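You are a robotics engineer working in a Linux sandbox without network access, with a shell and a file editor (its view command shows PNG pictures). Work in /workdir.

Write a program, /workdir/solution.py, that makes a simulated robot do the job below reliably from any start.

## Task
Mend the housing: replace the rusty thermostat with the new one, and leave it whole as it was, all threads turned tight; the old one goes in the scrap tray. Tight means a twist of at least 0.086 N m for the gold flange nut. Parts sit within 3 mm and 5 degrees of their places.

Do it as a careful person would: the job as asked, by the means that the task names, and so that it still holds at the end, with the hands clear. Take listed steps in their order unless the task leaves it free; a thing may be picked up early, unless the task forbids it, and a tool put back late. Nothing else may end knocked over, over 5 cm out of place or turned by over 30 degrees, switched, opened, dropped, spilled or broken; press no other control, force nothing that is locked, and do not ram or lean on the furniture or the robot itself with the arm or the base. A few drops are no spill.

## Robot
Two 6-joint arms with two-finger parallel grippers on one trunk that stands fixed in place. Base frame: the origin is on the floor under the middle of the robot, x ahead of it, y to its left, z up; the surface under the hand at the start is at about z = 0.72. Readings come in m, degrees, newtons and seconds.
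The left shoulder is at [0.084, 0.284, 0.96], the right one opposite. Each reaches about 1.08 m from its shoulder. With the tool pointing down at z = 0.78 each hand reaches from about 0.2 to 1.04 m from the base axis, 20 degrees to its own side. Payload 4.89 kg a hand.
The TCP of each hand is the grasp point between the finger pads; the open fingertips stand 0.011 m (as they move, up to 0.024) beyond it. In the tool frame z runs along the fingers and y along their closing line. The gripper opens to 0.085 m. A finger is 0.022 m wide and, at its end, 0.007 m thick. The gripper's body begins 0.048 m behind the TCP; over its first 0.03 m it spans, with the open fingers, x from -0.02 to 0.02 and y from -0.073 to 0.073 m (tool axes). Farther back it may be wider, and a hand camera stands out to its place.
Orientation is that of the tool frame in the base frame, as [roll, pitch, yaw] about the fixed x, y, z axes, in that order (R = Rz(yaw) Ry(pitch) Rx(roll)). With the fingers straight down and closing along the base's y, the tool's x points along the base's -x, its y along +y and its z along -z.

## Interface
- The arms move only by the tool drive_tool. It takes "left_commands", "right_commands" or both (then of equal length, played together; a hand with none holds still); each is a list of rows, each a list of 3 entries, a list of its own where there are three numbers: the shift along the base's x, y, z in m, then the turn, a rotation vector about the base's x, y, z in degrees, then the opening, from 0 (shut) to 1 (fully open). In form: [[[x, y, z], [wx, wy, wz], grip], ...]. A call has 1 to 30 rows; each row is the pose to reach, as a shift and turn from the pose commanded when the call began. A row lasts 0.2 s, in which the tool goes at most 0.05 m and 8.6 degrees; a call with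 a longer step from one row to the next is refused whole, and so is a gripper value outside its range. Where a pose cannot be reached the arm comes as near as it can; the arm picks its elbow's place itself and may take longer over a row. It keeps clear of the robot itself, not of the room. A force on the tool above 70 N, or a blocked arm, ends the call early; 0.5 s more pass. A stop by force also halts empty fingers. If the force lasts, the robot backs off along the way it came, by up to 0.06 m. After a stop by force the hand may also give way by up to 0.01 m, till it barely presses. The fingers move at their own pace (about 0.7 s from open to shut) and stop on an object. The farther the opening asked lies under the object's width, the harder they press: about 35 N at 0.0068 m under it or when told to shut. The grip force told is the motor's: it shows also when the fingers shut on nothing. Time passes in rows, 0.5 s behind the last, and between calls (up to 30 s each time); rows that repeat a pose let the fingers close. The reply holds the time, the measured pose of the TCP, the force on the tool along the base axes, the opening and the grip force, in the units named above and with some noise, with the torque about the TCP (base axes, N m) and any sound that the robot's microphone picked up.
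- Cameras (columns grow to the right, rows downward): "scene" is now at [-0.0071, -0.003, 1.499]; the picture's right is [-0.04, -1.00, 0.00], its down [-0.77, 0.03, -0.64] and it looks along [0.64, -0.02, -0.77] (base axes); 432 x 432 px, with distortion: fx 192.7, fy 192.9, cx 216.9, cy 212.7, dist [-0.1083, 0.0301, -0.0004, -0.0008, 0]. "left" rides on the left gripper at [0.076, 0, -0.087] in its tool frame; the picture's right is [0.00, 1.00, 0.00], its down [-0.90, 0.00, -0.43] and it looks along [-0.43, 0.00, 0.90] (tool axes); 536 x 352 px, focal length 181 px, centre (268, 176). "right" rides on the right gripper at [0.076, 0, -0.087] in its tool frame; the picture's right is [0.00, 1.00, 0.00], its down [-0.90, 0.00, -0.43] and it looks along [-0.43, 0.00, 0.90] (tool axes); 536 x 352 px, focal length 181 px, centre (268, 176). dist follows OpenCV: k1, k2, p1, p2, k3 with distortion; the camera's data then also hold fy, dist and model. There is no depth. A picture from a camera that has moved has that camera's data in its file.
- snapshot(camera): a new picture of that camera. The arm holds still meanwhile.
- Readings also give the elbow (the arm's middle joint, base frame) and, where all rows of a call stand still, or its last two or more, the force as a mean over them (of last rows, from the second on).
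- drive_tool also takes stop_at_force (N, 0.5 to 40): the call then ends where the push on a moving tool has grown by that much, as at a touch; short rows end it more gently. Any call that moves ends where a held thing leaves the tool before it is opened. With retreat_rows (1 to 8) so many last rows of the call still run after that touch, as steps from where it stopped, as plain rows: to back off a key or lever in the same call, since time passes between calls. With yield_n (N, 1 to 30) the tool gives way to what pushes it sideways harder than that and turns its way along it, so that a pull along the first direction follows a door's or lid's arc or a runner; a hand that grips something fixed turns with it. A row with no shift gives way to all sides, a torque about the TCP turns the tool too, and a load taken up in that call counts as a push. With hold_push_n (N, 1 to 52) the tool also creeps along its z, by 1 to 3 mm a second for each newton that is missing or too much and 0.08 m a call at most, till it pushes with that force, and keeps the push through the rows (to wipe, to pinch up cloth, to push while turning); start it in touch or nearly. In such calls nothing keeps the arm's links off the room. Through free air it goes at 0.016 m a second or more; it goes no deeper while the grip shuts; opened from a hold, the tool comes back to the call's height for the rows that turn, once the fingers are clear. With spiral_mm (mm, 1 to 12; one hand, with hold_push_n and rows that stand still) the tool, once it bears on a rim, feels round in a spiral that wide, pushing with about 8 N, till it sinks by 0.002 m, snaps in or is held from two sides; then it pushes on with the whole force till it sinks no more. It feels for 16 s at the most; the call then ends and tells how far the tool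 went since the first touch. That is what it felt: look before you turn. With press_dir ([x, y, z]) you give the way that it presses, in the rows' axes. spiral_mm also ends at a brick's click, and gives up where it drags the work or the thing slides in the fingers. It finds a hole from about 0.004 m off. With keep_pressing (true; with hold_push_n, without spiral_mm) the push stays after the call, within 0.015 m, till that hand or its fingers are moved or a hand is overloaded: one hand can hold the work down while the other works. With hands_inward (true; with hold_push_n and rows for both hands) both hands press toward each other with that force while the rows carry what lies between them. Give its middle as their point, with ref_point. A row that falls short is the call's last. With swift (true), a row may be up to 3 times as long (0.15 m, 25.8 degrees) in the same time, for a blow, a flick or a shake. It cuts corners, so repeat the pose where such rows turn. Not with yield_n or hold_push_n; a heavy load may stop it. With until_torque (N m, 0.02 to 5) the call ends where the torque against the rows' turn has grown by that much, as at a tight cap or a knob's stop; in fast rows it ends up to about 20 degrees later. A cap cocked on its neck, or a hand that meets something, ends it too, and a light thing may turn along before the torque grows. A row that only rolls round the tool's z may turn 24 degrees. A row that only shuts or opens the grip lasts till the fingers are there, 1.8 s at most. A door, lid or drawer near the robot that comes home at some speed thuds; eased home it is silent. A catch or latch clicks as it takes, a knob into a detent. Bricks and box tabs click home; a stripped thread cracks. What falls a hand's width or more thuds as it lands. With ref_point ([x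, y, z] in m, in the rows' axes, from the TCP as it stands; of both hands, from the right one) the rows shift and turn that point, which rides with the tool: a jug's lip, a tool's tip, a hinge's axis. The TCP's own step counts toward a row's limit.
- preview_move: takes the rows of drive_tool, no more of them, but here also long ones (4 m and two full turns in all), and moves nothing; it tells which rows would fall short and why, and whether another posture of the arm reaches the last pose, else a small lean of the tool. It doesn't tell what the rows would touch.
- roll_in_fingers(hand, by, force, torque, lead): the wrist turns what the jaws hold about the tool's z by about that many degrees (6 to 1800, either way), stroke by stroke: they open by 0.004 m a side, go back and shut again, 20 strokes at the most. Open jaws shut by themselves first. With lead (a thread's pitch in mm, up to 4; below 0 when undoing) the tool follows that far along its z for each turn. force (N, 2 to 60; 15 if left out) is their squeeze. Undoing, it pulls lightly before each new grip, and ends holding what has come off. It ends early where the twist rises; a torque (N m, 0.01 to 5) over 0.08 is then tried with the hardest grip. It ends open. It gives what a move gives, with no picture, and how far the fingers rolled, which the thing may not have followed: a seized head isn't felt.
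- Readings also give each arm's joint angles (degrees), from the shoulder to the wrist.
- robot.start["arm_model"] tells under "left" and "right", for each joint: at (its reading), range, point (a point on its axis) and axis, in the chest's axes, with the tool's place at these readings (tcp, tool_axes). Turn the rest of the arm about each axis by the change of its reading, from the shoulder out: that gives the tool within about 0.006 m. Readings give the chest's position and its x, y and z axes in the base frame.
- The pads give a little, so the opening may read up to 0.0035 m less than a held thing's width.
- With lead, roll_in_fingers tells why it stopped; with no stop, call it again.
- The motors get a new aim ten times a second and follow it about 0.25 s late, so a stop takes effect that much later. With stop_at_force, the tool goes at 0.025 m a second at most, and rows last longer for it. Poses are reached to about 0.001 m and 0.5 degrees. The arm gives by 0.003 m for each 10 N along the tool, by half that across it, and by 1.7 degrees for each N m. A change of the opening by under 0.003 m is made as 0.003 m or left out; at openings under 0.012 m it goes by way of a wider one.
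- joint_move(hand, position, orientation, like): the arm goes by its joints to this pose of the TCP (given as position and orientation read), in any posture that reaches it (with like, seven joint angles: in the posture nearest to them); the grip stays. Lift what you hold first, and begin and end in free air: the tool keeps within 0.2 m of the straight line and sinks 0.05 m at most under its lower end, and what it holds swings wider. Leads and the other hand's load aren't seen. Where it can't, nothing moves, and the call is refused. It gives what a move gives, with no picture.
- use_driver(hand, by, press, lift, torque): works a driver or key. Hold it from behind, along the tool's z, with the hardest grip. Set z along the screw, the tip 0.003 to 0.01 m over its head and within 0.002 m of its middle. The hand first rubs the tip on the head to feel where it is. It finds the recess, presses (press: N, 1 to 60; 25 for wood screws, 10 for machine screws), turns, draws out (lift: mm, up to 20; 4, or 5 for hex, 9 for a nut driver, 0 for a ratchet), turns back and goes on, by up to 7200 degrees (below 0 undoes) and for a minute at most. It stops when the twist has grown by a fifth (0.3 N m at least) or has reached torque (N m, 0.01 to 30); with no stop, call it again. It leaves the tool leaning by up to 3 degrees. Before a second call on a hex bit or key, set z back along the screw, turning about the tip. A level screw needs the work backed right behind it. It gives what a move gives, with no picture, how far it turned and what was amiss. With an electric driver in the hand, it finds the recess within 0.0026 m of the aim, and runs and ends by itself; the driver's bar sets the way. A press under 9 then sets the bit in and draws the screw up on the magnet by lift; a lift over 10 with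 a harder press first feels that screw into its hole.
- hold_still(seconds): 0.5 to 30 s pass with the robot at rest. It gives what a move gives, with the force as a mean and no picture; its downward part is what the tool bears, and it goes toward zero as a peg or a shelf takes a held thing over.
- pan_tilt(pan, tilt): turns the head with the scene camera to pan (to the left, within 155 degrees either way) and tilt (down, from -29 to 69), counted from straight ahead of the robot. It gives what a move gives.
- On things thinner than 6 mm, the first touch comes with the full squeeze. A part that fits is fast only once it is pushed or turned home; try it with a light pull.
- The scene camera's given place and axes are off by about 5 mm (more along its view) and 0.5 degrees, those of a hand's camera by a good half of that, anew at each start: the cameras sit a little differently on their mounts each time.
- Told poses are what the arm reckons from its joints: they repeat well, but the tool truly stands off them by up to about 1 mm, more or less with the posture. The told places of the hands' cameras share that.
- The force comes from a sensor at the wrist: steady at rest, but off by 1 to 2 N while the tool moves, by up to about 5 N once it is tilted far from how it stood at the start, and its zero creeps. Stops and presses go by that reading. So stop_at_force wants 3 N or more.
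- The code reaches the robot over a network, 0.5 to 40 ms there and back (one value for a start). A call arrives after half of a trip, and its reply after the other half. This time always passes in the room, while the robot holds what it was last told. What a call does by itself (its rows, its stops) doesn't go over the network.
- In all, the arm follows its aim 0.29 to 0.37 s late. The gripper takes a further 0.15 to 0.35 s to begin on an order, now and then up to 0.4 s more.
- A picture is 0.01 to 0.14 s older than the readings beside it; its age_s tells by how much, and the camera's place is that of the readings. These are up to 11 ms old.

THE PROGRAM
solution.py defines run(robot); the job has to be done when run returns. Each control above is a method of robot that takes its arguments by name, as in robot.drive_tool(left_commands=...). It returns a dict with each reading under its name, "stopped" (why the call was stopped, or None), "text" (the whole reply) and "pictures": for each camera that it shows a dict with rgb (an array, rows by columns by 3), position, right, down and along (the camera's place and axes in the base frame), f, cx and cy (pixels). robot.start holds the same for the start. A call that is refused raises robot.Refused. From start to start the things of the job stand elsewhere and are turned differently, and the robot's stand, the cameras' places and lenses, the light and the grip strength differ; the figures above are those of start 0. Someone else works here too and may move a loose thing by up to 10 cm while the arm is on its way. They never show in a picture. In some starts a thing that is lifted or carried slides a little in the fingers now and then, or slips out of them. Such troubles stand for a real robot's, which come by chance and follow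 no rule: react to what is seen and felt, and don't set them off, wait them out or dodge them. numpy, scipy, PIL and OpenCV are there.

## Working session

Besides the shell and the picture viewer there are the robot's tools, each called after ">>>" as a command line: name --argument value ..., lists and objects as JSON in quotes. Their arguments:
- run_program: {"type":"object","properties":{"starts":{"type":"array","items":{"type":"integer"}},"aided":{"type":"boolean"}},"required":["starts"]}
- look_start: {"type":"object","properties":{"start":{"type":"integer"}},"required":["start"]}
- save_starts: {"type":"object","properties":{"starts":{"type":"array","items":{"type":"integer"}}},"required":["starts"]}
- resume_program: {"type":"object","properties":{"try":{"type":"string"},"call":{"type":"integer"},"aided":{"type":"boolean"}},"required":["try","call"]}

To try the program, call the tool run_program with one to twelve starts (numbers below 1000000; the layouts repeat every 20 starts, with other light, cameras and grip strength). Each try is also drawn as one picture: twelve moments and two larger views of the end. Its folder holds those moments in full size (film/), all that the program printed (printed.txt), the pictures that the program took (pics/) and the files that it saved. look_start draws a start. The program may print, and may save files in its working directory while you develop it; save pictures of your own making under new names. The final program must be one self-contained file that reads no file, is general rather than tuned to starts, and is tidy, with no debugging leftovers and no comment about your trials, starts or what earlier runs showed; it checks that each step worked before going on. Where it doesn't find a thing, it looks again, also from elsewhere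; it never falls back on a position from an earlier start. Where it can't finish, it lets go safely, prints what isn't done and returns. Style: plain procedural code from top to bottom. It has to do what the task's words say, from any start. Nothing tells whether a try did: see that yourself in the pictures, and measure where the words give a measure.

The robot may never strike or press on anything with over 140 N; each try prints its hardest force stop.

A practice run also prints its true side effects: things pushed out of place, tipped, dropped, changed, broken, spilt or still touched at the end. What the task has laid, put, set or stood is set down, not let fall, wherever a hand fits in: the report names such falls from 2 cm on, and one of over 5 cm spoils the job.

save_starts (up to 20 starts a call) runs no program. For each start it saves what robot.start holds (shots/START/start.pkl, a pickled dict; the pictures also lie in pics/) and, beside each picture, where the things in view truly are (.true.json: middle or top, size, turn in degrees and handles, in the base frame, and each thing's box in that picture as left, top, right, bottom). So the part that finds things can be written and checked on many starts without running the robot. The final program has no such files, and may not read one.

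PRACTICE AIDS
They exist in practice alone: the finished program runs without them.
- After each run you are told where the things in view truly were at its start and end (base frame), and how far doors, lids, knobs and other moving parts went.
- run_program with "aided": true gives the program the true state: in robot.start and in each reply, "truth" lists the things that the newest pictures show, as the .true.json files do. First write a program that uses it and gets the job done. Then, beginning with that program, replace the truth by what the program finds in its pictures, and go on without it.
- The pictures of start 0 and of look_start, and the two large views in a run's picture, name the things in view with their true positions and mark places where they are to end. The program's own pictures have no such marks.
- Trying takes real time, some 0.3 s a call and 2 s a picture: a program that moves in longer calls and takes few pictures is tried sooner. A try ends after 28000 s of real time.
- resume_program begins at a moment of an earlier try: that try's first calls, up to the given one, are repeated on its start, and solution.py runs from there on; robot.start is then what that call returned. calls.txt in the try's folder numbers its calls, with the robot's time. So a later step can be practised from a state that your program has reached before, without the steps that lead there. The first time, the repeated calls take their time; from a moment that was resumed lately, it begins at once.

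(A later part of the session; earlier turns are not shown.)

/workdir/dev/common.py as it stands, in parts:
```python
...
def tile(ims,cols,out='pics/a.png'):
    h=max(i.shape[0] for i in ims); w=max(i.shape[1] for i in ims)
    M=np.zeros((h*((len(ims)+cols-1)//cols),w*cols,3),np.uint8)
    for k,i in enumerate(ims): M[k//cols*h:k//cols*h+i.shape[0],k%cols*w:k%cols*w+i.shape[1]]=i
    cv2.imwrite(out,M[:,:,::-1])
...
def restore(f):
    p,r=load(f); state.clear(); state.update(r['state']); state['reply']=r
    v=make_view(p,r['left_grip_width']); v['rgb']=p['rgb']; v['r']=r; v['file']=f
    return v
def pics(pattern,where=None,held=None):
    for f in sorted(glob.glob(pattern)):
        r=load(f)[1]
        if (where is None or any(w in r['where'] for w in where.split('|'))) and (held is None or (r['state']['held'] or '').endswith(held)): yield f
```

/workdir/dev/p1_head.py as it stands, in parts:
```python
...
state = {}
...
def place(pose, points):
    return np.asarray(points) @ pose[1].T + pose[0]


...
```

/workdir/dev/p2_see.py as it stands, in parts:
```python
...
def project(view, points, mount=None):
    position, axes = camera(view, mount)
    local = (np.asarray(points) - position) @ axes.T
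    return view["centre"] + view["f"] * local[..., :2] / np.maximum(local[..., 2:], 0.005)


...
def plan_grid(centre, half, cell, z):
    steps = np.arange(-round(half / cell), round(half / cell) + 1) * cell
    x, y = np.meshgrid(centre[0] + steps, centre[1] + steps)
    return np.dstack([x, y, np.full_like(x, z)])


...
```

```bash
cd /workdir && cat dev/p4_job.py
```

```text
# ---------------------------------------------------------------- looking for the parts

# grip: the TCP's height on an upright part, and width: the fingers' opening on it there.
# side: where along its axis a lying part is taken, and how wide it is there.
# rests: the tilts and rolls in which a part can lie; levels: the heights its middle can then have.
KINDS = {
    "nut": dict(layers=NUT, score=score_nut, cell=0.001, period=60, radius=0.009, size=0.008, middle=0.005,
                grip=0.0272, width=0.0128, opening=0.026, hover=0.040, side=(0.004, 0.017),
                rests=((0, 0), (103, 0), (96, 30), (180, 0)), levels=(0.008, 0.065, 0.086)),
    "outlet": dict(layers=OUTLET, score=score_outlet, cell=0.002, period=180, radius=0.061, size=0.028, middle=0.022,
                   grip=0.055, width=0.0328, opening=0.052, hover=0.045, side=(0.038, 0.030),
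                   rests=((0, 0), (109, 28), (109, -28)), levels=(0.024, 0.085)),
    "thermostat": dict(layers=THERMOSTAT, score=score_thermostat, cell=0.002, period=120, radius=0.026, size=0.020,
                       middle=0.027, grip=0.067, width=0.0140, opening=0.030, hover=0.035, side=(0.030, 0.052),
                       rests=((0, 0), (69, 0), (125, 0)), levels=(0.026, 0.055, 0.085)),
}
PAINTS = {"first nut": NUT_PAINT, "second nut": NUT_PAINT, "outlet": OUTLET_PAINT,
          "old thermostat": OLD_PAINT, "new thermostat": NEW_PAINT}


def kind_of(name):
    return KINDS[name.split()[-1]]


def corners(name, pose):
    return place(pose, np.concatenate([piece for _, piece in PAINTS[name]]))


def middle_of(name, pose):
    return place(pose, kind_of(name)["middle"] * UP)


def others(name):
    return [(other, pose) for other, pose in state["places"].items() if other != name]


def on_housing(x=0.0, y=0.0, z=0.0):
    return place(state["housing"], [x, y, z])


def work_yaw():
    """The hand's yaw with the fingers closing along the line of the studs."""
    return yaw_of(state["housing"][1]) - 90


def clearance(name, pose, opening):
    """How far the hand at a pose, and on its way straight down to it, keeps from all but the named part."""
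    tops = [place(state["housing"], np.r_[HOUSING_TOPS, LEAFLET_TOPS]), place(state["tray"], TRAY_TOPS)]
    tops = np.concatenate(tops + [corners(other, at) for other, at in others(name)])
    balls = hand_balls(opening)
    apart = place(pose, balls[:, :3])[:, None] - tops
    apart[..., 2] = np.maximum(apart[..., 2], 0)
    return float((np.linalg.norm(apart, axis=2) - balls[:, 3:]).min())


def room_to_roll(name, position, opening):
    return min(clearance(name, (position, spin(yaw)), opening) for yaw in range(0, 360, 30))


def overview(number=0):
    """A picture of the bench round the housing; each number is another point of view."""
    along, back, yaw = ((-0.10, 0.045, 0), (-0.03, 0.0, -50), (-0.17, 0.06, 40), (0.0, 0.10, 10))[number % 4]
    state["overview"] = look_from(on_housing(along, back, 0.29), work_yaw() + yaw)
    return state["overview"]


def find_housing():
    for target, yaw in (((0.62, 0.06), -45), ((0.7, 0.15), 0), ((0.55, -0.15), -90), ((0.6, 0.3), 30)):
        view = look_from(at_height(target, BENCH_HEIGHT + 0.33), yaw)
        score, pose = spot_housing([view], target) if view else (0, None)
        if score > 0.2:
            state["housing"] = pose[0], spin(WRIST_MIDDLE + 90 + wrap(yaw_of(pose[1]) - WRIST_MIDDLE - 90, 180))
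            return
    raise Unfinished("the housing was not found")


def feel_bench():
    """Touch a bare spot of the bench with the fingertips to learn its height."""
    overview()
    spot, reach = free_spot("first nut"), finger_reach(0.02)
    travel(spot + (reach + 0.02) * UP, spin(work_yaw()), opening=0.02)
    if not lower(spot[2] + reach - 0.02):
        raise Unfinished("the bench was not where it seemed to be")
    state["bench"] = hand()[0][2] - reach
    state["housing"] = at_height(state["housing"][0], state["bench"]), state["housing"][1]
    move(hand()[0] + 0.1 * UP)
    move(opening=0.06)


def measure_housing():
    """Fit the housing and the camera's mount to several pictures, and return these."""
    views = [state["overview"]]
    for yaws in ((90, 0, -90), (-45, 45)):
        views += [look_from(on_housing(z=TRAVEL_HEIGHT), work_yaw() + yaw) for yaw in yaws]
        pose, support = refine(views, HOUSING, state["housing"], [10, 10, 0, 0, 0, 5], (7, 5, 3, 2, 1.5, 1.5), True)
        if support > 0.45:
            state["housing"] = pose
            return views
    raise Unfinished("the housing could not be measured")


def locate_tray(views=()):
    for number in range(-len(views), 4):
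        score, pose = spot_tray([views[number] if number < 0 else overview(number)], on_housing())
        if score > 0.42:
            state["tray"] = pose
            return
    raise Unfinished("the scrap tray was not found")


def free_spot(name):
    """A bare place on the near side of the housing, with room for the part and the hand."""
    cell, radius = 0.004, kind_of(name)["radius"]
    grid = plan_grid(on_housing(), 0.35, cell, state["bench"])
    limits = [bare_distance([state["overview"]], grid, cell) - max(radius + 0.015, 0.04),
              distances(grid, on_housing()) - 0.115]
    limits += [distances(grid, on_housing(side * STUD_OFFSET)) - 0.095 for _, side in NUTS]
    limits += [distances(grid, spot) - 0.04 for spot in state["bad spots"]]
    for other, pose in others(name):
        if pose[0][2] < state["bench"] + 0.02:
            limits.append(distances(grid, pose[0]) - radius - kind_of(other)["radius"] - 0.04)
        elif other == "outlet" and "new thermostat" in state["spares"]:
            limits.append(distances(grid, free_spot(other)) - 0.11)
    room = np.min(limits, axis=0)
    beyond = np.maximum((grid - on_housing()) @ heading(work_yaw()), 0)
    score = 10 * np.minimum(room, 0) + np.minimum(room, 0.015) - 0.3 * distances(grid, on_housing()) - beyond
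    return peak(score, grid)[1]


def recognise(name, views, around, half):
    """The pose of an upright part on the bench within some distance of a point, or None."""
    kind = kind_of(name)
    grid = plan_grid(around, half + kind["radius"] + 0.012, kind["cell"], state["bench"])
    allowed = distances(grid, around) <= half
    allowed &= sample(covered(views[0], TOWER, state["housing"]), project(views[0], grid + kind["middle"] * UP)) < 0.5
    for other, pose in others(name):
        allowed &= distances(grid, pose[0]) > min(kind_of(other)["radius"], 0.034) + 0.005
    peaks = [peak(score * allowed, grid) + (yaw,) for score, yaw in kind["score"](views, grid, kind["cell"])]
    best, found = 0.3, None
    for score, position, yaw in best_first(peaks)[:3]:
        if score > 0.15:
            freedom = [4, 4, 0, 0, 0, 10 if name == "outlet" else 0]
            pose, support = refine(views, kind["layers"], (position, spin(yaw)), freedom)
            if support > best:
                best, found = support, pose
    return found


def search(name, views=()):
    """Look for an upright part all round the housing, from one point of view after another."""
    for number in range(-len(views), 4):
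        view = views[number] if number < 0 else overview(number)
        last = state["places"].get(name, state["housing"])[0]
        pose = recognise(name, [view], last, 0.13) or recognise(name, [view], on_housing(), 0.35)
        if pose:
            return pose
    return None


def grip_pose(name, pose):
    """The hand's pose that holds an upright part."""
    kind = kind_of(name)
    return pose[0] + kind["grip"] * UP, spin(work_yaw() + wrap(yaw_of(pose[1]) - 90 - work_yaw(), kind["period"]))


def aside(rotation, angle):
    """The hand rolled by an angle, toward the middle of the wrist's range."""
    yaw = wrist_yaw(rotation)
    return spin(yaw + (angle if yaw < WRIST_MIDDLE else -angle))


def stands_free(name, pose):
    """Whether a part stands upright on the bench with room for the hand all round."""
    kind = kind_of(name)
    return (tilt_of(pose[1]) < 6 and pose[0][2] < state["bench"] + 0.0035
            and room_to_roll(name, pose[0] + kind["grip"] * UP, kind["opening"]) > 0)


def locate(name):
    """Bring the open hand over a loose part and measure its pose, following it if it was moved."""
    kind, known = kind_of(name), state["places"][name]
    for _ in range(6):
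        if not stands_free(name, known):
            break
        position, rotation = grip_pose(name, known)
        travel(position + (kind["hover"] + 0.02) * UP, aside(rotation, 70), opening=kind["opening"])
        views = [look()]
        move(position + kind["hover"] * UP, rotation)
        views.append(look())
        early, late = (recognise(name, [view], known[0], 0.03) for view in views)
        if early and late and gap(early[0], late[0]) < 0.002 and gap(late[0], known[0]) < 0.012:
            pose = recognise(name, views, late[0], 0.004) or late
            if name.endswith("nut"):
                pose = pose[0], known[1]
            state["places"][name] = with_struts(views, pose) if name.endswith("thermostat") else pose
            return state["places"][name]
        known = late or search(name)
        if not known:
            break
        state["places"][name] = known
    raise Astray


# ---------------------------------------------------------------- looking for a part that has fallen

def look_round(name, point, height):
    """Four pictures round a point, from a height or as near to it as the hand has room."""
    position, views = at_height(point, height), []
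    while room_to_roll(name, position, 0.04) < 0.01:
        position = position + 0.01 * UP
    for yaw in WRIST_MIDDLE + np.array([-135, -45, 45, 135]):
        travel(position, spin(yaw), position[2] if views else None, 0.04)
        views.append(with_detail(look()))
    return views


def vacant(name, points):
    """Which points are not taken up by one of the other parts."""
    return np.all([np.linalg.norm(points - middle_of(other, pose), axis=-1) > kind_of(other)["size"] + 0.004
                   for other, pose in others(name)], axis=0)


def likely_spots(name, views, around, half):
    """Points at which the views agree on a patch of the part's materials and size, the best first."""
    kind, spots = kind_of(name), []
    size, cell = kind["size"], kind["size"] / 6
    for level in kind["levels"]:
        grid = plan_grid(around, half + 3 * size, cell, state["bench"] + level)
        maps = {material: plan(views, material, grid) for material in dict(PAINTS[name])}
        score = patchiness(np.mean([maps[material] for material, _ in PAINTS[name]], axis=0), cell, size)
        score *= (distances(grid, around) < half) * np.exp(-distances(grid, around) / 0.2)
        score *= vacant(name, grid) & (distances(grid, on_housing()) < (0.07 if level > 0.03 else 1))
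        for _ in range(8):
            spots.append(peak(score, grid))
            score *= distances(grid, spots[-1][1]) > max(0.8 * size, half / 20)
    spots = best_first(spots)
    return [point for score, point in spots[:8] if score > max(0.2 * spots[0][0], 0.01)]


def sightings(name, views, around, half):
    """Ratings and poses of a part, lying in any way, within some distance of a point; the best first."""
    kind, found = kind_of(name), []
    rests = kind["rests"][1:] if name in state["felt wrong"] else kind["rests"]

    def by_foot(pose):
        return place(pose, -kind["middle"] * UP), pose[1]

    def rate(pose):
        tilt = tilt_of(pose[1])
        oddness = 0.003 * min(abs(tilt - rest) for rest, _ in rests) + 0.15 * (tilt > 140)
        return likeness(views, PAINTS[name], by_foot(pose)) - oddness

    for spot in likely_spots(name, views, around, half):
        tries = []
        for tilt, roll in rests:
            poses = sorted(((spot, spin(yaw) @ turn([tilt, 0, 0]) @ spin(roll)) for yaw in range(0, 360, 20)), key=rate)
            tries += [climb(rate, pose, kind["size"], [0.25]) for pose in poses[-3 if tilt % 180 else -1:]]
        found += [climb(rate, pose, kind["size"], [0.12, 0.06]) for _, pose in best_first(tries)[:2]]
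    return [(score, by_foot(pose)) for score, pose in best_first(found) if vacant(name, pose[0])]


def find_astray(name):
    """Look for a part where it was last, then all over the bench, and measure from close by how it lies."""
    size, visited, found = kind_of(name)["size"], [], [(0.7, None)]
    for around in [state["places"][name][0]] + [on_housing(*at) for at in ((-0.05, 0.12), (-0.22, 0.05), (0.1, 0))]:
        views = look_round(name, around, state["bench"] + TRAVEL_HEIGHT)
        for score, pose in sightings(name, views, around, 0.3)[:5]:
            middle = middle_of(name, pose)
            if score > 0.5 and found[0][0] < 0.9 and all(gap(middle, point) > size for point in visited):
                visited.append(middle)
                close = look_round(name, middle, corners(name, pose)[:, 2].max() + 0.045)
                found = best_first(found + sightings(name, close, middle, size + 0.012))
        if found[0][0] >= 0.9:
            break
    if found[0][1] is None:
        raise Unfinished(f"the {name} is lost")
    state["felt wrong"].discard(name)
    state["places"][name] = found[0][1]
    return found[0][1]


# ---------------------------------------------------------------- taking and putting

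def hold_upright(name, foot_height):
    """Note that the fingers hold an upright part on their middle line."""
    state["held"], state["hold"] = name, ((foot_height - hand()[0][2]) * UP, spin(90))


def check_hold():
    """Look at the outlet in the fingers: its ears show if it has turned. Returns False if it has slid far."""
    if state["held"] != "outlet":
        return True
    seen, support = refine([look()], OUTLET, held_pose(), [3, 3, 3, 0, 0, 10], (8, 5, 3, 2, 1.5))
    slide = yaw_of(seen[1] @ held_pose()[1].T)
    if support > 0.4 and abs(slide) > 1.5:
        state["hold"] = state["hold"][0], state["hold"][1] @ spin(slide)
    return support > 0.4


def shut_on(name):
    """Shut the fingers. Returns whether they stop at the upright part's width."""
    move(opening=0.0)
    return kind_of(name)["width"] - 0.0012 < width() < kind_of(name)["width"] + 0.0026


def take(name, position, rotation):
    """From above a part: come down on it and shut the fingers. Returns whether they hold it."""
    move(at_height(position, position[2] + 0.016), rotation, step=0.02)
    settle()
    return not lower(position[2], 5.0) and shut_on(name)


def fetch(name):
    """Pick an upright part up from the bench. Gripping it from two sides in turn centres it."""
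    kind, is_nut = kind_of(name), name.endswith("nut")
    for _ in range(2):
        position, rotation = grip_pose(name, locate(name))
        held = take(name, position, aside(rotation, 60 if is_nut else 90))
        for _ in range(3):
            if held and is_nut and width() > kind["width"] + 0.0006:
                rotation = aside(rotation, 30)
< truncated lines 324-340 >
... axis=1).max() + leaning


def lift():
    """Draw the gripped part straight up; if it holds fast, leave it where it is."""
    name, start = state["held"], state["aim"][0]
    move(start + 0.004 * UP, step=0.002)
    if move(at_height(start, max(carry_height(), start[2] + 0.02)), step=0.01, stop_at_force=20):
        lower(start[2], 5.0)
        release()
        raise Astray


def best_lean(hold):
    """The hand's lean, about the closing line, that brings a part held in this way nearest to upright."""
    return min((turn([0, lean, 0]) for lean in LEANS), key=lambda lean: tilt_of(lean @ hold) + 0.3 * tilt_of(lean))


def plan_pick(name, pose, opening):
    """A pose of the hand that takes a part as it lies, has room, and leans so that the part can be stood up."""
    kind, axis, lying = kind_of(name), pose[1][:, 2], tilt_of(pose[1]) > 30
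    along = kind["side"][0] if lying else kind["grip"] - finger_reach(kind["width"]) + 0.01
    floor, plans = corners(name, pose)[:, 2].min() + 0.001, []
    for yaw in np.degrees(np.arctan2(axis[1], axis[0])) + np.arange(0, 360, 15):
        askew = abs(spin(yaw)[:, 1] @ axis)
        if (lying and askew > 0.2) or abs(wrap(yaw - WRIST_MIDDLE)) > 140:
            continue
        for lean in LEANS:
            rotation = spin(yaw) @ turn([0, lean, 0])
            position = place(pose, along * UP) + rotation[:, 2] * (finger_reach(opening - 0.014) - 0.01)
            position[2] += max(floor - place((position, rotation), fingertips(opening - 0.014))[:, 2].min(), 0)
            hold = rotation.T @ pose[1]
            left_over = 0 if name == "old thermostat" else tilt_of(best_lean(hold) @ hold)
            room = min(clearance(name, (position, rotation), opening), 0.006)
            plans.append((8000 * room - left_over - 0.3 * abs(lean) - 20 * askew, position, rotation))
    return best_first(plans)[0][1:]


def pick_up(name, pose):
    """Pick a part up wherever and however it lies."""
    kind = kind_of(name)
    if tilt_of(pose[1]) <= 30:
        pose = pose[0], pose[1] if tilt_of(pose[1]) > 12 else spin(yaw_of(pose[1]))
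    wide = kind["side"][1] if tilt_of(pose[1]) > 30 else kind["width"]
    position, rotation = plan_pick(name, pose, wide + 0.014)
    travel(position + 0.01 * UP, rotation, max(state["bench"] + TRAVEL_HEIGHT, position[2] + 0.07), wide + 0.014)
    if lower(position[2]):
        move(hand()[0] + 0.001 * UP)
    move(opening=0.0)
    if not 0.62 * wide < width() < wide + 0.004:
        move(hand()[0] + 0.03 * UP, opening=wide + 0.014, step=0.02)
        raise Astray
    position, rotation = hand()
    state["held"], state["hold"] = name, ((pose[0] - position) @ rotation, rotation.T @ pose[1])
    lift()


def carry(position, rotation):
    """Bring the hand with its part above a position. A nut goes round the outlet's spigot."""
    start, via = state["aim"][0], []
    nearest = min(gap(start + share * (position - start), on_housing()) for share in np.linspace(0, 1, 30))
    if state["held"].endswith("nut") and nearest < STUD_OFFSET - 0.004:
        ends = sorted((start, position), key=lambda point: gap(point, on_housing()))
        side = state["housing"][1][:, 1]
        via = [ends[0] + 0.06 * side * (1 if (ends[1] - on_housing()) @ side > 0 else -1)]
    travel(at_height(position, carry_height()), rotation, carry_height(), via=via)


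def release():
    """Open the fingers and lift them clear of the part."""
    hover = kind_of(state["held"])["hover"]
    let_go(width() + 0.016)
    move(state["aim"][0] + hover * UP, step=0.02)


def touch_down(height):
    """Lower the held part till it touches. Returns whether it does so on a surface at this height."""
    lowest = np.r_[corners(state["held"], held_pose()), place(hand(), fingertips(width()))][:, 2].min()
    goal = hand()[0][2] + height - lowest
    return lower(goal - 0.015, 3.5) and hand()[0][2] < goal + 0.006


def lay_down(name):
    """Stand the held part on bare bench, as upright as the hand can lean."""
    lean = best_lean(state["hold"][1])
    for second_try in (False, True):
        spot, plans = free_spot(name), []
        for yaw in work_yaw() + np.array([0, 30, -30, 60, -60, 90, -90, 120, 150]):
            plans.append(hand_for((spot + 0.005 * UP, spin(yaw) @ lean @ state["hold"][1])))
        carry(*max(plans, key=lambda pose: min(clearance(name, pose, width() + 0.016), 0.012)))
        check_hold()
        if touch_down(spot[2]):
            release()
            position, rotation = state["places"][name]
            state["places"][name] = at_height(position, spot[2]), spin(yaw_of(rotation))
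            return
        if second_try:
            release()
            raise Astray
        state["bad spots"].append(spot)
        overview()


def recover(name):
    """Find a part that has gone astray and see to it that it stands free on the bench."""
    for _ in range(4):
        pose = find_astray(name)
        if stands_free(name, pose):
            state["places"][name] = at_height(pose[0], state["bench"]), spin(yaw_of(pose[1]))
            return
        pick_up(name, pose)
        lay_down(name)
    raise Unfinished(f"the {name} could not be stood up")


def seat(name, pose, rim):
    """Lower the held part into its place; where it comes down on the rim, feel round for the way in."""
    def touch(offset):
        position, rotation = hand_for(pose)
        move(at_height(position + offset, state["aim"][0][2]), rotation)
        settle()
        lower(position[2] - 0.005)
        return hand()[0][2] - position[2]

    carry(*hand_for(pose))
    offsets = [np.zeros(3)] + [r / 1000 * heading(a + 25 * r) for r in (1.2, 2.4) for a in range(0, 360, 60)]
    heights = []
    while len(heights) < len(offsets) and check_hold() and max(heights, default=0) < rim + 0.005:
        heights.append(touch(offsets[len(heights)]))
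        if heights[-1] < rim / 3:
            return
        move(hand()[0] + 0.004 * UP)
    stepped = len(heights) == len(offsets) and np.ptp(heights) > rim / 2
    if not stepped or touch(offsets[np.argmin(heights)]) > min(heights) + 0.001:
        lay_down(name)
        raise Astray


def sits_at(name, pose):
    """Look at a part from two sides. Returns whether it sits at a pose."""
    kind = kind_of(name)
    position = pose[0] + (kind["grip"] + kind["hover"]) * UP
    views = [look_from(position, work_yaw() + yaw, position[2]) for yaw in (50, -50)]
    seen, support = refine(views, kind["layers"], pose, [3, 3, 3, 4, 4, 5 if name == "outlet" else 0])
    return support > 0.4 and gap(seen[0], pose[0]) < 0.002 and abs(seen[0][2] - pose[0][2]) < 0.003 and tilt_of(seen[1]) < 4


# ---------------------------------------------------------------- the threads

def stroke_ends():
    middle = WRIST_MIDDLE - 10 + wrap(work_yaw() - WRIST_MIDDLE + 10, 60)
    return middle - 119.9, middle + 119.9


def regrip(position, yaw):
    """Open a little, roll back and take the nut again."""
    rows = rows_to(state["aim"], position, spin(yaw), NUT_RELEASE)
    drive(rows + rows_to(rows[-1], opening=0.0))
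    if not 0.0115 < width() < 0.0155:
        move(position + 0.03 * UP, opening=NUT_RELEASE, step=0.02)
        raise Astray


def comes_off(name):
    """Pull lightly on the gripped nut. If it comes along, it is held from then on."""
    before = state["aim"][0].copy(), hand()[0][2]
    move(before[0] + 0.003 * UP, wait=1)
    if hand()[0][2] < before[1] + 0.0017:
        move(before[0])
        return False
    hold_upright(name, hand()[0][2] - KINDS["nut"]["grip"])
    return True


def unscrew(name):
    """Turn a nut off its stud, feeling meanwhile where the stud stands, and end holding it."""
    first, last = stroke_ends()
    grip, felt = KINDS["nut"]["grip"], []
    position, top = state["places"][name][0] + grip * UP, state["bench"] + NUT_SEAT_HEIGHT + THREAD_LENGTH + grip
    travel(position + 0.025 * UP, spin(first), opening=0.024)
    if not take(name, position, spin(first)):
        raise Unfinished(f"the {name} could not be gripped")
    for _ in range(16):
        felt.append(hand()[0])
        move(rotation=spin(last))
        felt.append(hand()[0])
        position = at_height(np.mean(felt[-8:], axis=0), min(position[2] + PITCH * (last - first) / 360, top))
        state["studs"][name] = at_height(position, state["bench"])
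        if position[2] > top - 0.0003 and comes_off(name):
            move(at_height(position, carry_height()), step=0.01)
            return
        regrip(position, first)
    raise Unfinished(f"the {name} did not come off")


def twist():
    return state["reply"]["left_ft_torque"][2]


def tighten(zero):
    """Turn on in small steps. Returns whether the nut then holds against the wanted twist."""
    twists = [0.0]
    for step in range(14):
        move(rotation=spin(wrist_yaw(state["aim"][1]) - (2.5 if twists[-1] < TIGHT - 0.03 else 1.2)), wait=1)
        twists.append(twist() - zero)
        if np.mean(twists[-2:]) > TIGHT:
            return True
        if step > 3 and np.mean(twists[-3:]) < 0.04:
            break
    return False


def screw_on(name):
    """Set the held nut on its stud and turn it tight."""
    last, first = stroke_ends()
    stud, grip = state["studs"][name], KINDS["nut"]["grip"]
    seat(name, (stud + (NUT_SEAT_HEIGHT + THREAD_LENGTH) * UP, spin(work_yaw() + 90)), 0.006)
    let_go(NUT_RELEASE)
    zero = twist()
    bottom = stud[2] + NUT_SEAT_HEIGHT + grip
    z, yaw = min(hand()[0][2], bottom + THREAD_LENGTH + 0.001) - 0.001, first
    for stroke in range(16):
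        regrip(at_height(stud, max(z, bottom)), yaw)
        z -= PITCH * (first - last) / 360
        near_end = z < bottom - 0.0005
        if move(rotation=spin(last), roll=8 if near_end else FAST_ROLL, until_torque=0.1 if near_end else 0.15):
            if wrist_yaw(state["aim"][1]) > last + 30 and tighten(zero):
                break
        elif stroke == 2 and comes_off(name):
            lay_down(name)
            raise Astray
        yaw = first - (first - wrist_yaw(state["aim"][1]) + 1) % 60 + 1
    else:
        raise Unfinished(f"the {name} did not get tight")
    state["places"][name] = at_height(stud, max(z, bottom) - grip), spin(0)
    move(hand()[0] + 0.035 * UP, opening=NUT_RELEASE, step=0.02)
    if z > bottom + 0.002:
        unscrew(name)
        lay_down(name)
        raise Astray


# ---------------------------------------------------------------- the job

def lift_out(name):
    """Take the outlet or the thermostat from its place in the middle of the housing."""
    kind, foot = kind_of(name), state["seats"][name][0]
    position = foot + kind["grip"] * UP
    travel(position + kind["hover"] * UP, spin(work_yaw()), opening=kind["opening"])
    if not take(name, position, spin(work_yaw())):
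        move(position + kind["hover"] * UP, opening=kind["opening"], step=0.02)
        raise Astray
    hold_upright(name, foot[2])
    lift()


def note_seats():
    """Where the parts sit in the housing, which is best known by its studs once these have been felt."""
    if state["studs"]:
        first, second = (state["studs"][name] for name, _ in NUTS)
        state["housing"] = (first + second) / 2, spin(np.degrees(np.arctan2(*(second - first)[1::-1])))
    for name, height in (("outlet", FLANGE_HEIGHT), ("old thermostat", THERMOSTAT_SEAT_HEIGHT)):
        state["places"][name] = state["seats"][name] = on_housing(z=height), state["housing"][1]


def note_struts():
    """The new thermostat is to point its struts as the old one does, to the nearest sixth of a turn."""
    position, rotation = state["seats"]["old thermostat"]
    views = [look_from(on_housing(z=0.135), work_yaw() + yaw, state["bench"] + 0.135) for yaw in (-70, 0)]
    turned = wrap(yaw_of(with_struts(views, (position, rotation))[1] @ rotation.T), 120)
    state["seats"]["new thermostat"] = position, rotation @ spin(60 * round(turned / 60))


def scrap(name):
    """Set the held part down in the tray, following the tray if it was moved."""
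    for _ in range(6):
        floor, upright = state["tray"][0] + 0.004 * UP, spin(wrist_yaw(state["aim"][1]))
        carry(floor, upright)
        locate_tray([look()])
        if gap(state["tray"][0], floor) < 0.008 and touch_down(floor[2]):
            release()
            return
    raise Unfinished(f"the {name} could not be put in the tray")


def fit(name):
    """Put the held part in its place in the housing and see that it sits there."""
    seat(name, state["seats"][name], 0.027 if name == "outlet" else 0.003)
    release()
    if not sits_at(name, state["seats"][name]):
        raise Astray


def handle(name, get, put):
    """Get a part and put it where it goes. If it goes astray, find it and go on from there."""
    for attempt in range(8):
        try:
            if attempt == 0:
                get(name)
            elif put is scrap:
                pick_up(name, find_astray(name))
            else:
                recover(name)
                if put is lay_down:
                    return
                fetch(name)
            put(name)
            return
        except Astray:
            print(f"Looking for the {name} again.")
    raise Unfinished(f"the {name} could not be brought to its place")


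def mend():
    park_right_hand()
    find_housing()
    feel_bench()
    views = measure_housing()
    locate_tray(views[:1])
    note_seats()
    for name, side in NUTS:
        state["places"][name] = on_housing(side * STUD_OFFSET, 0, NUT_SEAT_HEIGHT), spin(0)
    spare = search("new thermostat", views)
    if not spare:
        raise Unfinished("the new thermostat was not found")
    state["places"]["new thermostat"] = spare

    for name, _ in NUTS:
        handle(name, unscrew, lay_down)
    note_seats()
    locate_tray([overview()])
    handle("outlet", lift_out, lay_down)
    note_struts()
    handle("old thermostat", lift_out, scrap)
    handle("new thermostat", fetch, fit)
    state["spares"].clear()
    handle("outlet", fetch, fit)
    for name, _ in NUTS:
        handle(name, fetch, screw_on)


def stand_clear():
    """Set down what the fingers hold, open them and lift the hand."""
    if state["held"]:
        try:
            lay_down(state["held"])
        except (Unfinished, Astray):
            state["held"] = None
            lower(state["bench"])
    move(opening=width() + 0.01)
    move(hand()[0] + 0.05 * UP, step=0.02)
    move(at_height(hand()[0], state["bench"] + 0.29))


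def run(robot):
    state.clear()
    state.update({"robot": robot, "reply": robot.start, "wood": None, "mount": np.zeros(6), "bench": BENCH_HEIGHT,
                  "held": None, "places": {}, "seats": {}, "studs": {}, "bad spots": [], "felt wrong": set(),
                  "spares": ["new thermostat"]})
    state["aim"] = hand() + (FULL_OPENING,)
    try:
        mend()
        print("The housing is mended.")
    except (Unfinished, robot.Refused) as trouble:
        print("Not done:", trouble)
    stand_clear()
```

```bash
cd /workdir && sed -n 312,345p dev/p4_job.py; cat dev/tail.py; cat dev/drops.py; cat dev/story.py
```

```text
    return not lower(position[2], 5.0) and shut_on(name)


def fetch(name):
    """Pick an upright part up from the bench. Gripping it from two sides in turn centres it."""
    kind, is_nut = kind_of(name), name.endswith("nut")
    for _ in range(2):
        position, rotation = grip_pose(name, locate(name))
        held = take(name, position, aside(rotation, 60 if is_nut else 90))
        for _ in range(3):
            if held and is_nut and width() > kind["width"] + 0.0006:
                rotation = aside(rotation, 30)
            if held:
                move(opening=kind["width"] + 0.009, rotation=rotation)
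                held = shut_on(name)
            if held and width() < kind["width"] + 0.0006:
                hold_upright(name, state["bench"])
                return
        on_collar = is_nut and 0.0158 < width() < 0.019
        move(position + kind["hover"] * UP, opening=kind["opening"], step=0.02)
    if on_collar:
        state["felt wrong"].add(name)
    raise Astray


def carry_height():
    """The hand's height at which it and the held part pass over the studs."""
    leaning = 0.025 if tilt_of(state["hold"][1]) > 1 else 0.0
    return state["bench"] + CARRY_HEIGHT + np.linalg.norm(corners(state["held"], state["hold"]), axis=1).max() + leaning


def lift():
    """Draw the gripped part straight up; if it holds fast, leave it where it is."""
    name, start = state["held"], state["aim"][0]


# ---- development logging
import inspect as _inspect, pickle
np.set_printoptions(precision=4, suppress=True, linewidth=200)
_real_run = run
_L = {"n": 0, "calls": 0, "f": None, "truth": {}}
def _where():
    return ">".join(f.function for f in _inspect.stack()[::-1] if f.filename == __file__ and not f.function.startswith(("_", "<"))
                    and f.function not in ("run", "mend", "drive", "move", "call"))
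def _log(*a):
    print(*a, file=_L["f"], flush=True)
class _Spy:
    def __init__(s, robot): s.r = robot; s.start = robot.start; s.Refused = robot.Refused
    def __getattr__(s, name):
        def call(**kw):
            r = getattr(s.r, name)(**kw); _L["calls"] += 1; w = _where()
            if name == "snapshot":
                _L["n"] += 1; tr = r.get("truth", [])
                meta = {k: v for k, v in state["reply"].items() if k not in ("pictures", "truth")}
                meta.update(truth=tr, where=w, state={k: v for k, v in state.items() if k not in ("robot", "reply", "overview")})
                pickle.dump((r["pictures"][kw["camera"]], meta), open("v%03d.pkl" % _L["n"], "wb"))
                ts = []
                for t in tr:
                    if "centre" in t and any(k in t["name"] for k in ("nut", "therm", "outlet", "tray")):
                        key = (t["name"], tuple(t["centre"]), t["yaw"], t["tilt"])
                        if key not in _L["truth"]:
                            _L["truth"][key] = 1; ts.append("%s %s y%.0f t%d z%.3f" % (t["name"], t["centre"], t["yaw"], t["tilt"], t["foot_top_z"][0]))
                _log("#%d PIC v%03d %s held=%s" % (_L["calls"], _L["n"], w, state["held"]), "; ".join(ts))
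            else:
                o = r["left_orientation"]
                extra = [l for l in r["text"].split("\n") if "sound" in l or "heard" in l]
                _log("#%d t%.1f %s" % (_L["calls"], r["time"], w), r["left_position"], "y%.1f" % wrap(o[2] - 180), ("lean%.0f" % tilt_of(Rotation.from_euler("xyz", o, degrees=True).as_matrix() @ np.diag([-1., 1, -1]))).replace("lean0", ""), "F", r["left_contact_force"], "Tz", r["left_ft_torque"][2],
                     "w", r["left_grip_width"], "g", r["left_grip_force"], ("STOP " + r["stopped"].replace("the force on the tool changed by as much as was asked", "force")) if r["stopped"] else "", extra or "")
            return r
        return call
def _traced(fn):
    def _inner(*a, **k):
        out = fn(*a, **k)
        def show(x):
            if isinstance(x, tuple) and len(x) == 2 and getattr(x[1], "shape", None) == (3, 3):
                return "%s y%.1f t%.1f az%.0f" % (x[0], yaw_of(x[1]), tilt_of(x[1]), np.degrees(np.arctan2(x[1][1, 2], x[1][0, 2])))
            if isinstance(x, list): x = x[:3]
            if isinstance(x, (tuple, list)): return "(" + ", ".join(show(i) for i in x) + ")"
            return "view" if isinstance(x, dict) else "%.3f" % x if isinstance(x, float) else str(x)
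        _log("   =", fn.__name__, a[0] if a and isinstance(a[0], str) else "", show(out))
        return out
    return _inner
for _name in TRACE:
    globals()[_name] = _traced(globals()[_name])
_real_look, _real_release, _real_lift = look, release, lift
def release():
    _real_release()
    if _L["aided"]: _real_look()
def lift():
    _real_lift()
    if _L["aided"]: _real_look()
def run(robot):
    _L["aided"] = "truth" in robot.start
    _L["f"] = open("log.txt", "w")
    try:
        _real_run(_Spy(robot))
    finally:
        _log("END", {k: v for k, v in state.items() if k in ("mount", "bench", "studs")})
        print("t", state["reply"]["time"], "calls", _L["calls"], "pics", _L["n"])


# ---- practice only: let parts fall on the way
_rng = {"g": None, "left": None, "for": None, "count": {}}
_plain_drive = drive
DROP = 0.4
def drive(rows, **options):
    if _rng["g"] is None:
        _rng["g"] = np.random.default_rng(int(abs(hand()[0][0]) * 1e4 + abs(hand("right")[0][1]) * 1e7))
    g = _rng["g"]
    if state["held"] != _rng["for"]:
        _rng["for"] = name = state["held"]
        _rng["left"] = None
        if name and g.random() < DROP * (0.3 if _rng["count"].get(name) else 1):
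            _rng["left"] = g.uniform(0.03, 0.2)
    if state["held"] and _rng["left"] is not None:
        at = state["aim"][0]
        for i, row in enumerate(rows):
            _rng["left"] -= np.linalg.norm(row[0] - at)
            at = row[0]
            if _rng["left"] < 0:
                name, _rng["left"], wide = state["held"], None, width() + 0.008
                _rng["count"][name] = 1
                state["held"] = None
                _log("   DROP", name, "at", row[0] - on_housing())
                _plain_drive(rows[:max(i - 1, 0)] + [(r[0], r[1], wide) for r in (rows + rows[-1:] * 3)[max(i - 1, 0):i + 3]])
                move(opening=0.0)
                state["places"][name] = held_pose()
                raise Astray
    return _plain_drive(rows, **options)
import sys,re
keep=('DROP','= sightings','= plan_pick','= stands_free','= sits_at','= touch_down','= check_hold','END')
for d in sys.argv[1:]:
    print('=====',d, open(d+'/printed.txt').read().replace('\n',' | ')[-300:])
    on=False
    for l in open(d+'/log.txt'):
        l=l.rstrip()
        if 'DROP' in l or 'left the tool' in l: print(l[:150]); continue
        m=re.search(r'PIC (v\d+) (\S*) held=(\w+ ?\w*)(.*)',l)
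        if m and ('find_astray' in l or 'lift' in l and 'pick_up' in l or 'recover' in l) and m.group(4).strip(): print('    truth',m.group(1),m.group(4).replace('gold flange ','').replace('coolant ','').replace('thermostat','ts')[:230])
        if '= sightings' in l: print('  ',re.sub(r' y-?[\d.]+','',l[14:].split('), (')[0])[:110])
        if '= plan_pick' in l: print(l[:120])
        if ('= sits_at' in l or '= touch_down' in l or '= check_hold' in l) and 'False' in l: print(l)
        if 'pick_up ' in l and l.startswith('#') and ' g ' in l and float(l.split(' g ')[1].split()[0])>10: print('    ',re.sub(r'F \[.*?\] ','',l)[:130])
```

View /workdir/start0/pics/000_scene.png

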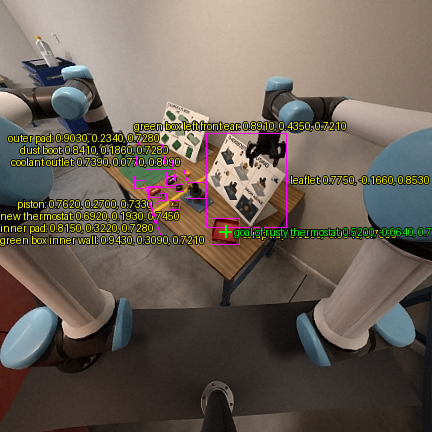

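```bash
cd /workdir && ls runs | tail -30; ls shots | head -30; for d in runs/014* runs/015*; do echo $d; grep -h "= free_spot\|= spot_housing\|= spot_tray" $d/log.txt | head -9 | cut -c1-110; done; cat dev/lib.py | head -60; cat dev/common.py | head -60
```

```text
012_start15
012_start16
012_start17
012_start18
012_start19
012_start20
012_start21
012_start22
012_start23
012_start24
013_start25
013_start26
013_start27
013_start28
013_start29
013_start30
013_start31
013_start32
013_start33
013_start34
013_start35
013_start36
014_start37
014_start38
015_start39
015_start40
015_start41
015_start42
015_start43
015_start44
0
1
10
11
12
13
14
15
16
17
18
19
2
3
4
5
6
7
8
9
runs/014_start37
   = spot_housing  (0.617, [0.665 0.006 0.72 ] y44.0 t0.0 az0)
   = free_spot first nut [0.573 0.098 0.72 ]
   = spot_tray  (0.980, [ 0.587  -0.1651  0.7204] y50.0 t0.0 az0)
   = free_spot outlet [0.588  0.1139 0.7204]
   = free_spot first nut [ 0.524  -0.0461  0.7204]
   = free_spot outlet [0.588  0.1139 0.7204]
   = free_spot second nut [ 0.48   -0.1061  0.7204]
   = spot_tray  (0.848, [ 0.5843 -0.1616  0.7204] y50.0 t0.0 az0)
   = free_spot outlet [0.5843 0.1144 0.7204]
runs/014_start38
   = spot_housing  (0.568, [0.737 0.075 0.72 ] y44.0 t0.0 az0)
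   = free_spot first nut [0.645 0.167 0.72 ]
   = spot_tray  (0.974, [ 0.4903 -0.0668  0.7206] y85.0 t0.0 az0)
   = free_spot outlet [0.6513 0.1852 0.7206]
   = free_spot first nut [ 0.6273 -0.0348  0.7206]
   = free_spot outlet [0.6513 0.1852 0.7206]
   = free_spot second nut [0.8073 0.2372 0.7206]
   = spot_tray  (0.979, [ 0.4904 -0.0664  0.7206] y85.0 t0.0 az0)
   = free_spot outlet [0.6514 0.1856 0.7206]
runs/015_start39
   = spot_housing  (0.575, [0.74  0.078 0.72 ] y44.0 t0.0 az0)
   = free_spot first nut [0.68  0.194 0.72 ]
   = spot_tray  (0.990, [ 0.5674 -0.0437  0.7201] y40.0 t0.0 az0)
   = free_spot outlet [ 0.4624 -0.1437  0.7201]
   = free_spot first nut [0.6784 0.1923 0.7201]
   = free_spot outlet [ 0.4624 -0.1437  0.7201]
   = free_spot second nut [0.5344 0.0803 0.7201]
   = free_spot outlet [ 0.4624 -0.1437  0.7201]
   = free_spot second nut [0.5344 0.0803 0.7201]
runs/015_start40
   = spot_housing  (0.593, [0.734 0.078 0.72 ] y44.0 t0.0 az0)
   = free_spot first nut [0.61  0.118 0.72 ]
   = spot_tray  (0.969, [ 0.5201 -0.0635  0.7201] y75.0 t0.0 az0)
   = free_spot outlet [0.5591 0.0815 0.7201]
   = free_spot first nut [ 0.6351 -0.0265  0.7201]
   = free_spot outlet [0.5591 0.0815 0.7201]
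   = free_spot second nut [0.6071 0.1895 0.7201]
   = spot_tray  (0.970, [ 0.52   -0.0639  0.7201] y75.0 t0.0 az0)
   = free_spot outlet [0.559  0.0811 0.7201]
runs/015_start41
   = spot_housing  (0.523, [0.773 0.117 0.72 ] y44.0 t0.0 az0)
   = free_spot first nut [0.681 0.209 0.72 ]
   = spot_tray  (0.972, [ 0.5433 -0.0768  0.72  ] y60.0 t0.0 az0)
   = free_spot outlet [0.6783 0.2082 0.72  ]
   = free_spot first nut [0.6263 0.0922 0.72  ]
   = free_spot outlet [0.6783 0.2082 0.72  ]
   = free_spot second nut [0.5703 0.1402 0.72  ]
   = free_spot outlet [0.5223 0.0722 0.72  ]
   = free_spot second nut [0.6823 0.2042 0.72  ]
runs/015_start42
   = spot_housing  (0.638, [0.665 0.144 0.72 ] y44.0 t0.0 az0)
   = free_spot first nut [0.573 0.236 0.72 ]
   = spot_tray  (0.985, [0.5129 0.043  0.7196] y40.0 t0.0 az0)
   = free_spot outlet [0.5689 0.244  0.7196]
   = free_spot first nut [0.4729 0.164  0.7196]
   = free_spot outlet [0.5689 0.244  0.7196]
   = free_spot second nut [0.7369 0.308  0.7196]
   = spot_tray  (0.986, [0.5123 0.0429 0.7196] y40.0 t0.0 az0)
   = free_spot outlet [0.5683 0.2439 0.7196]
runs/015_start43
   = spot_housing  (0.633, [0.671 0.009 0.72 ] y44.0 t0.0 az0)
   = free_spot first nut [0.619 0.125 0.72 ]
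   = spot_tray  (0.992, [ 0.4519 -0.0896  0.7199] y45.0 t0.0 az0)
   = free_spot outlet [ 0.5959 -0.1336  0.7199]
   = free_spot first nut [0.6199 0.1224 0.7199]
   = free_spot outlet [ 0.5959 -0.1336  0.7199]
   = free_spot first nut [0.6199 0.1224 0.7199]
   = free_spot outlet [ 0.5959 -0.1336  0.7199]
   = free_spot second nut [ 0.5319 -0.0176  0.7199]
runs/015_start44
   = spot_housing  (0.554, [0.74  0.075 0.72 ] y44.0 t0.0 az0)
   = free_spot first nut [0.648 0.167 0.72 ]
   = spot_tray  (0.976, [ 0.5776 -0.1085  0.7203] y45.0 t0.0 az0)
   = free_spot outlet [0.6556 0.1855 0.7203]
   = free_spot first nut [0.5916 0.0775 0.7203]
   = free_spot outlet [0.6556 0.1855 0.7203]
   = free_spot second nut [0.6076 0.0135 0.7203]
   = spot_tray  (0.977, [ 0.5772 -0.1057  0.7203] y45.0 t0.0 az0)
   = free_spot outlet [0.6472 0.1813 0.7203]
import numpy as np, cv2, pickle
from scipy.spatial.transform import Rotation as Rot
S={}
def down(yaw): return Rot.from_euler('z',yaw,degrees=True).as_matrix()@np.diag([-1.,1,-1])
def pose(h='left'):
    r=S['r']; return np.array(r[h+'_position'],float), Rot.from_euler('xyz',r[h+'_orientation'],degrees=True).as_matrix()
def note(r):
    S['r']=r; return r
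def init(robot):
    S['robot']=robot; note(robot.start)
    for h in('left','right'):
        S[h]=pose(h); S[h+'w']=0.0 if S['r'][h+'_grip_force']>10 else min(0.085,S['r'][h+'_grip_width'])
def show(tag='',h='left'):
    r=S['r']; p,R=pose(h)
    print(tag,'t',r['time'],'p',r[h+'_position'],'e',np.round((p-S[h][0])*1000,1).tolist(),'o',r[h+'_orientation'],'F',r[h+'_contact_force'],'T',r[h+'_ft_torque'],'w',r[h+'_grip_width'],'g',r[h+'_grip_force'],('STOP '+r['stopped'][:60]) if r['stopped'] else '',[l for l in r['text'].split('\n') if 'sound' in l or 'heard' in l] or '')
def drive(rows,h='left',**kw):
    for k in range(0,len(rows),30):
        part=rows[k:k+30]; p0,R0=S[h]
        c=[[(np.array(p)-p0).tolist(),Rot.from_matrix(R@R0.T).as_rotvec(degrees=True).tolist(),float(np.clip(w/0.085,0,1))] for p,R,w in part]
        r=note(S['robot'].drive_tool(**{h+'_commands':c},**kw))
        S[h+'w']=part[-1][2]
        if r['stopped'] or 'hold_push_n' in kw or 'yield_n' in kw:
            S[h]=pose(h); break
        S[h]=(np.array(part[-1][0],float),part[-1][1])
    return r
def path(p=None,R=None,w=None,h='left',step=0.04,turn=8,frm=None):
    p0,R0=S[h] if frm is None else frm[:2]
    p=p0 if p is None else np.array(p,float); R=R0 if R is None else R
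    if w is None: w=S[h+'w'] if frm is None else frm[2]
    y0=yaw_of(R0); y1=yaw_of(R)
    A=down(y0).T@R0; B=down(y1).T@R
    tl=Rot.from_matrix(A.T@B).as_rotvec(degrees=True)
    n=max(1,int(np.ceil(max(np.linalg.norm(p-p0)/step,(abs(y1-y0)+np.linalg.norm(tl))/turn)-1e-9)))
    return [(p0+(p-p0)*i/n,down(y0+(y1-y0)*i/n)@A@Rot.from_rotvec(tl*i/n,degrees=True).as_matrix(),w) for i in range(1,n+1)]
def yaw_of(R):
    a=np.degrees(np.arctan2(-R[0,1],R[1,1]))
    return (a+205)%360-205
def move(p=None,R=None,w=None,h='left',step=0.04,turn=8,hold=0,**kw):
    rows=path(p,R,w,h,step,turn)
    return drive(rows+[rows[-1]]*hold,h,**kw)
def snap(name=None,c='left'):
    r=S['robot'].snapshot(camera=c); p=r['pictures'][c]; S['truth']=r.get('truth',[])
    if name:
        pickle.dump((p,{k:v for k,v in r.items() if k!='pictures'}),open(name+'.pkl','wb')); cv2.imwrite(name+'.png',p['rgb'][:,:,::-1])
    return p
CAM=np.array([0.076,0,-0.087]); AL=np.array([-0.4303,0,0.9027])
def cam_pose(target,dist,yaw,pitch):
    R=Rot.from_euler('z',yaw,degrees=True).as_matrix()@Rot.from_euler('y',-(pitch-25.5),degrees=True).as_matrix()@np.diag([-1.,1,-1])
    c=np.array(target)-dist*(R@AL)
    return c-R@CAM,R
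def tr(keys=('nut','therm','outlet')):
    for t in S['truth']:
        if 'centre' in t and any(k in t['name'] for k in keys): print('    T',t['name'],t['centre'],t['size'],t['yaw'],t['tilt'],t['foot_top_z'])
def txt():
    print('   >>',[l for l in S['r']['text'].split('\n') if not l.startswith(('left_','right_','chest','head','time'))])
import pickle,glob,sys,time,os
exec(open('/workdir/dev/p1_head.py').read()); exec(open('/workdir/dev/p2_see.py').read())
np.set_printoptions(precision=2,suppress=True,linewidth=200)
def load(f):
    return pickle.load(open(f if f.endswith('.pkl') else f+'.pkl','rb'))
def V(f,w=0.085):
    p,r=load(f); v=make_view(p,r.get('left_grip_width',w)); v['rgb']=p['rgb']; v['r']=r; return v
def truth(r,name): return [t for t in r['truth'] if t['name']==name and 'centre' in t]
def overlay(v,layers,pose,half=60,sc=4,centre=None,gamma=0.7):
    c=np.round(project(v,pose[0] if centre is None else centre)).astype(int)
    pad=cv2.copyMakeBorder(v['rgb'],400,400,400,400,cv2.BORDER_CONSTANT); c=np.clip(c,-200,700)
    im=pad[400+c[1]-half:400+c[1]+half,400+c[0]-half:400+c[0]+half]
    im=cv2.resize((255*(im/255.)**gamma).astype(np.uint8),None,fx=sc,fy=sc,interpolation=cv2.INTER_CUBIC)
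    for L,col in zip(layers,[(0,255,0),(255,0,255),(0,255,255),(255,0,0)]):
        e=find_edges(v,L,pose,1.5)
        if e is None: continue
        for q in project(v,place(pose,e[0])):
            q=(q-(c-half)+0.5)*sc-0.5
            cv2.circle(im,(int(round(q[0])),int(round(q[1]))),0 if sc<4 else 1,col,-1)
    return im
def tile(ims,cols,out='pics/a.png'):
    h=max(i.shape[0] for i in ims); w=max(i.shape[1] for i in ims)
    M=np.zeros((h*((len(ims)+cols-1)//cols),w*cols,3),np.uint8)
    for k,i in enumerate(ims): M[k//cols*h:k//cols*h+i.shape[0],k%cols*w:k%cols*w+i.shape[1]]=i
    cv2.imwrite(out,M[:,:,::-1])
exec(open('/workdir/dev/p3_move.py').read()); exec(open('/workdir/dev/p4_job.py').read())
NAMES={'first nut':'gold flange nut','second nut':'gold flange nut','outlet':'coolant outlet','old thermostat':'rusty thermostat','new thermostat':'new thermostat'}
def restore(f):
    p,r=load(f); state.clear(); state.update(r['state']); state['reply']=r
    v=make_view(p,r['left_grip_width']); v['rgb']=p['rgb']; v['r']=r; v['file']=f
    return v
def pics(pattern,where=None,held=None):
    for f in sorted(glob.glob(pattern)):
        r=load(f)[1]
        if (where is None or any(w in r['where'] for w in where.split('|'))) and (held is None or (r['state']['held'] or '').endswith(held)): yield f
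```

```bash
cd /workdir && cat > dev/g1.py <<'E'
exec(open('dev/common.py').read())
ims=[]
for d in ['014_start37','014_start38','015_start39','015_start40','015_start41','015_start42','015_start43','015_start44']:
    fs=[f for f in pics(f'runs/{d}/v*.pkl','overview')]
    f=fs[-1] if len(fs)>1 else fs[0]
    v0=restore(fs[0]); 
    v=restore(f)
    cell=0.002
    g=plan_grid((0,0),0.42,cell,0); g=place(state['housing'],g)
    px=project(v,g).astype(np.float32)
    im=cv2.remap(v['rgb'],px[...,0],px[...,1],cv2.INTER_LINEAR)[::-1].copy()
    for k in range(-4,5):
        cv2.line(im,(210+50*k,0),(210+50*k,420),(255,255,255) if k==0 else (120,120,120),1); cv2.line(im,(0,210+50*k),(420,210+50*k),(255,255,255) if k==0 else (120,120,120),1)
    cv2.putText(im,d,(5,15),0,0.5,(255,255,0),1)
    ims.append(im)
tile(ims,4)
E
python3 dev/g1.py
```

```text
(no output)
```

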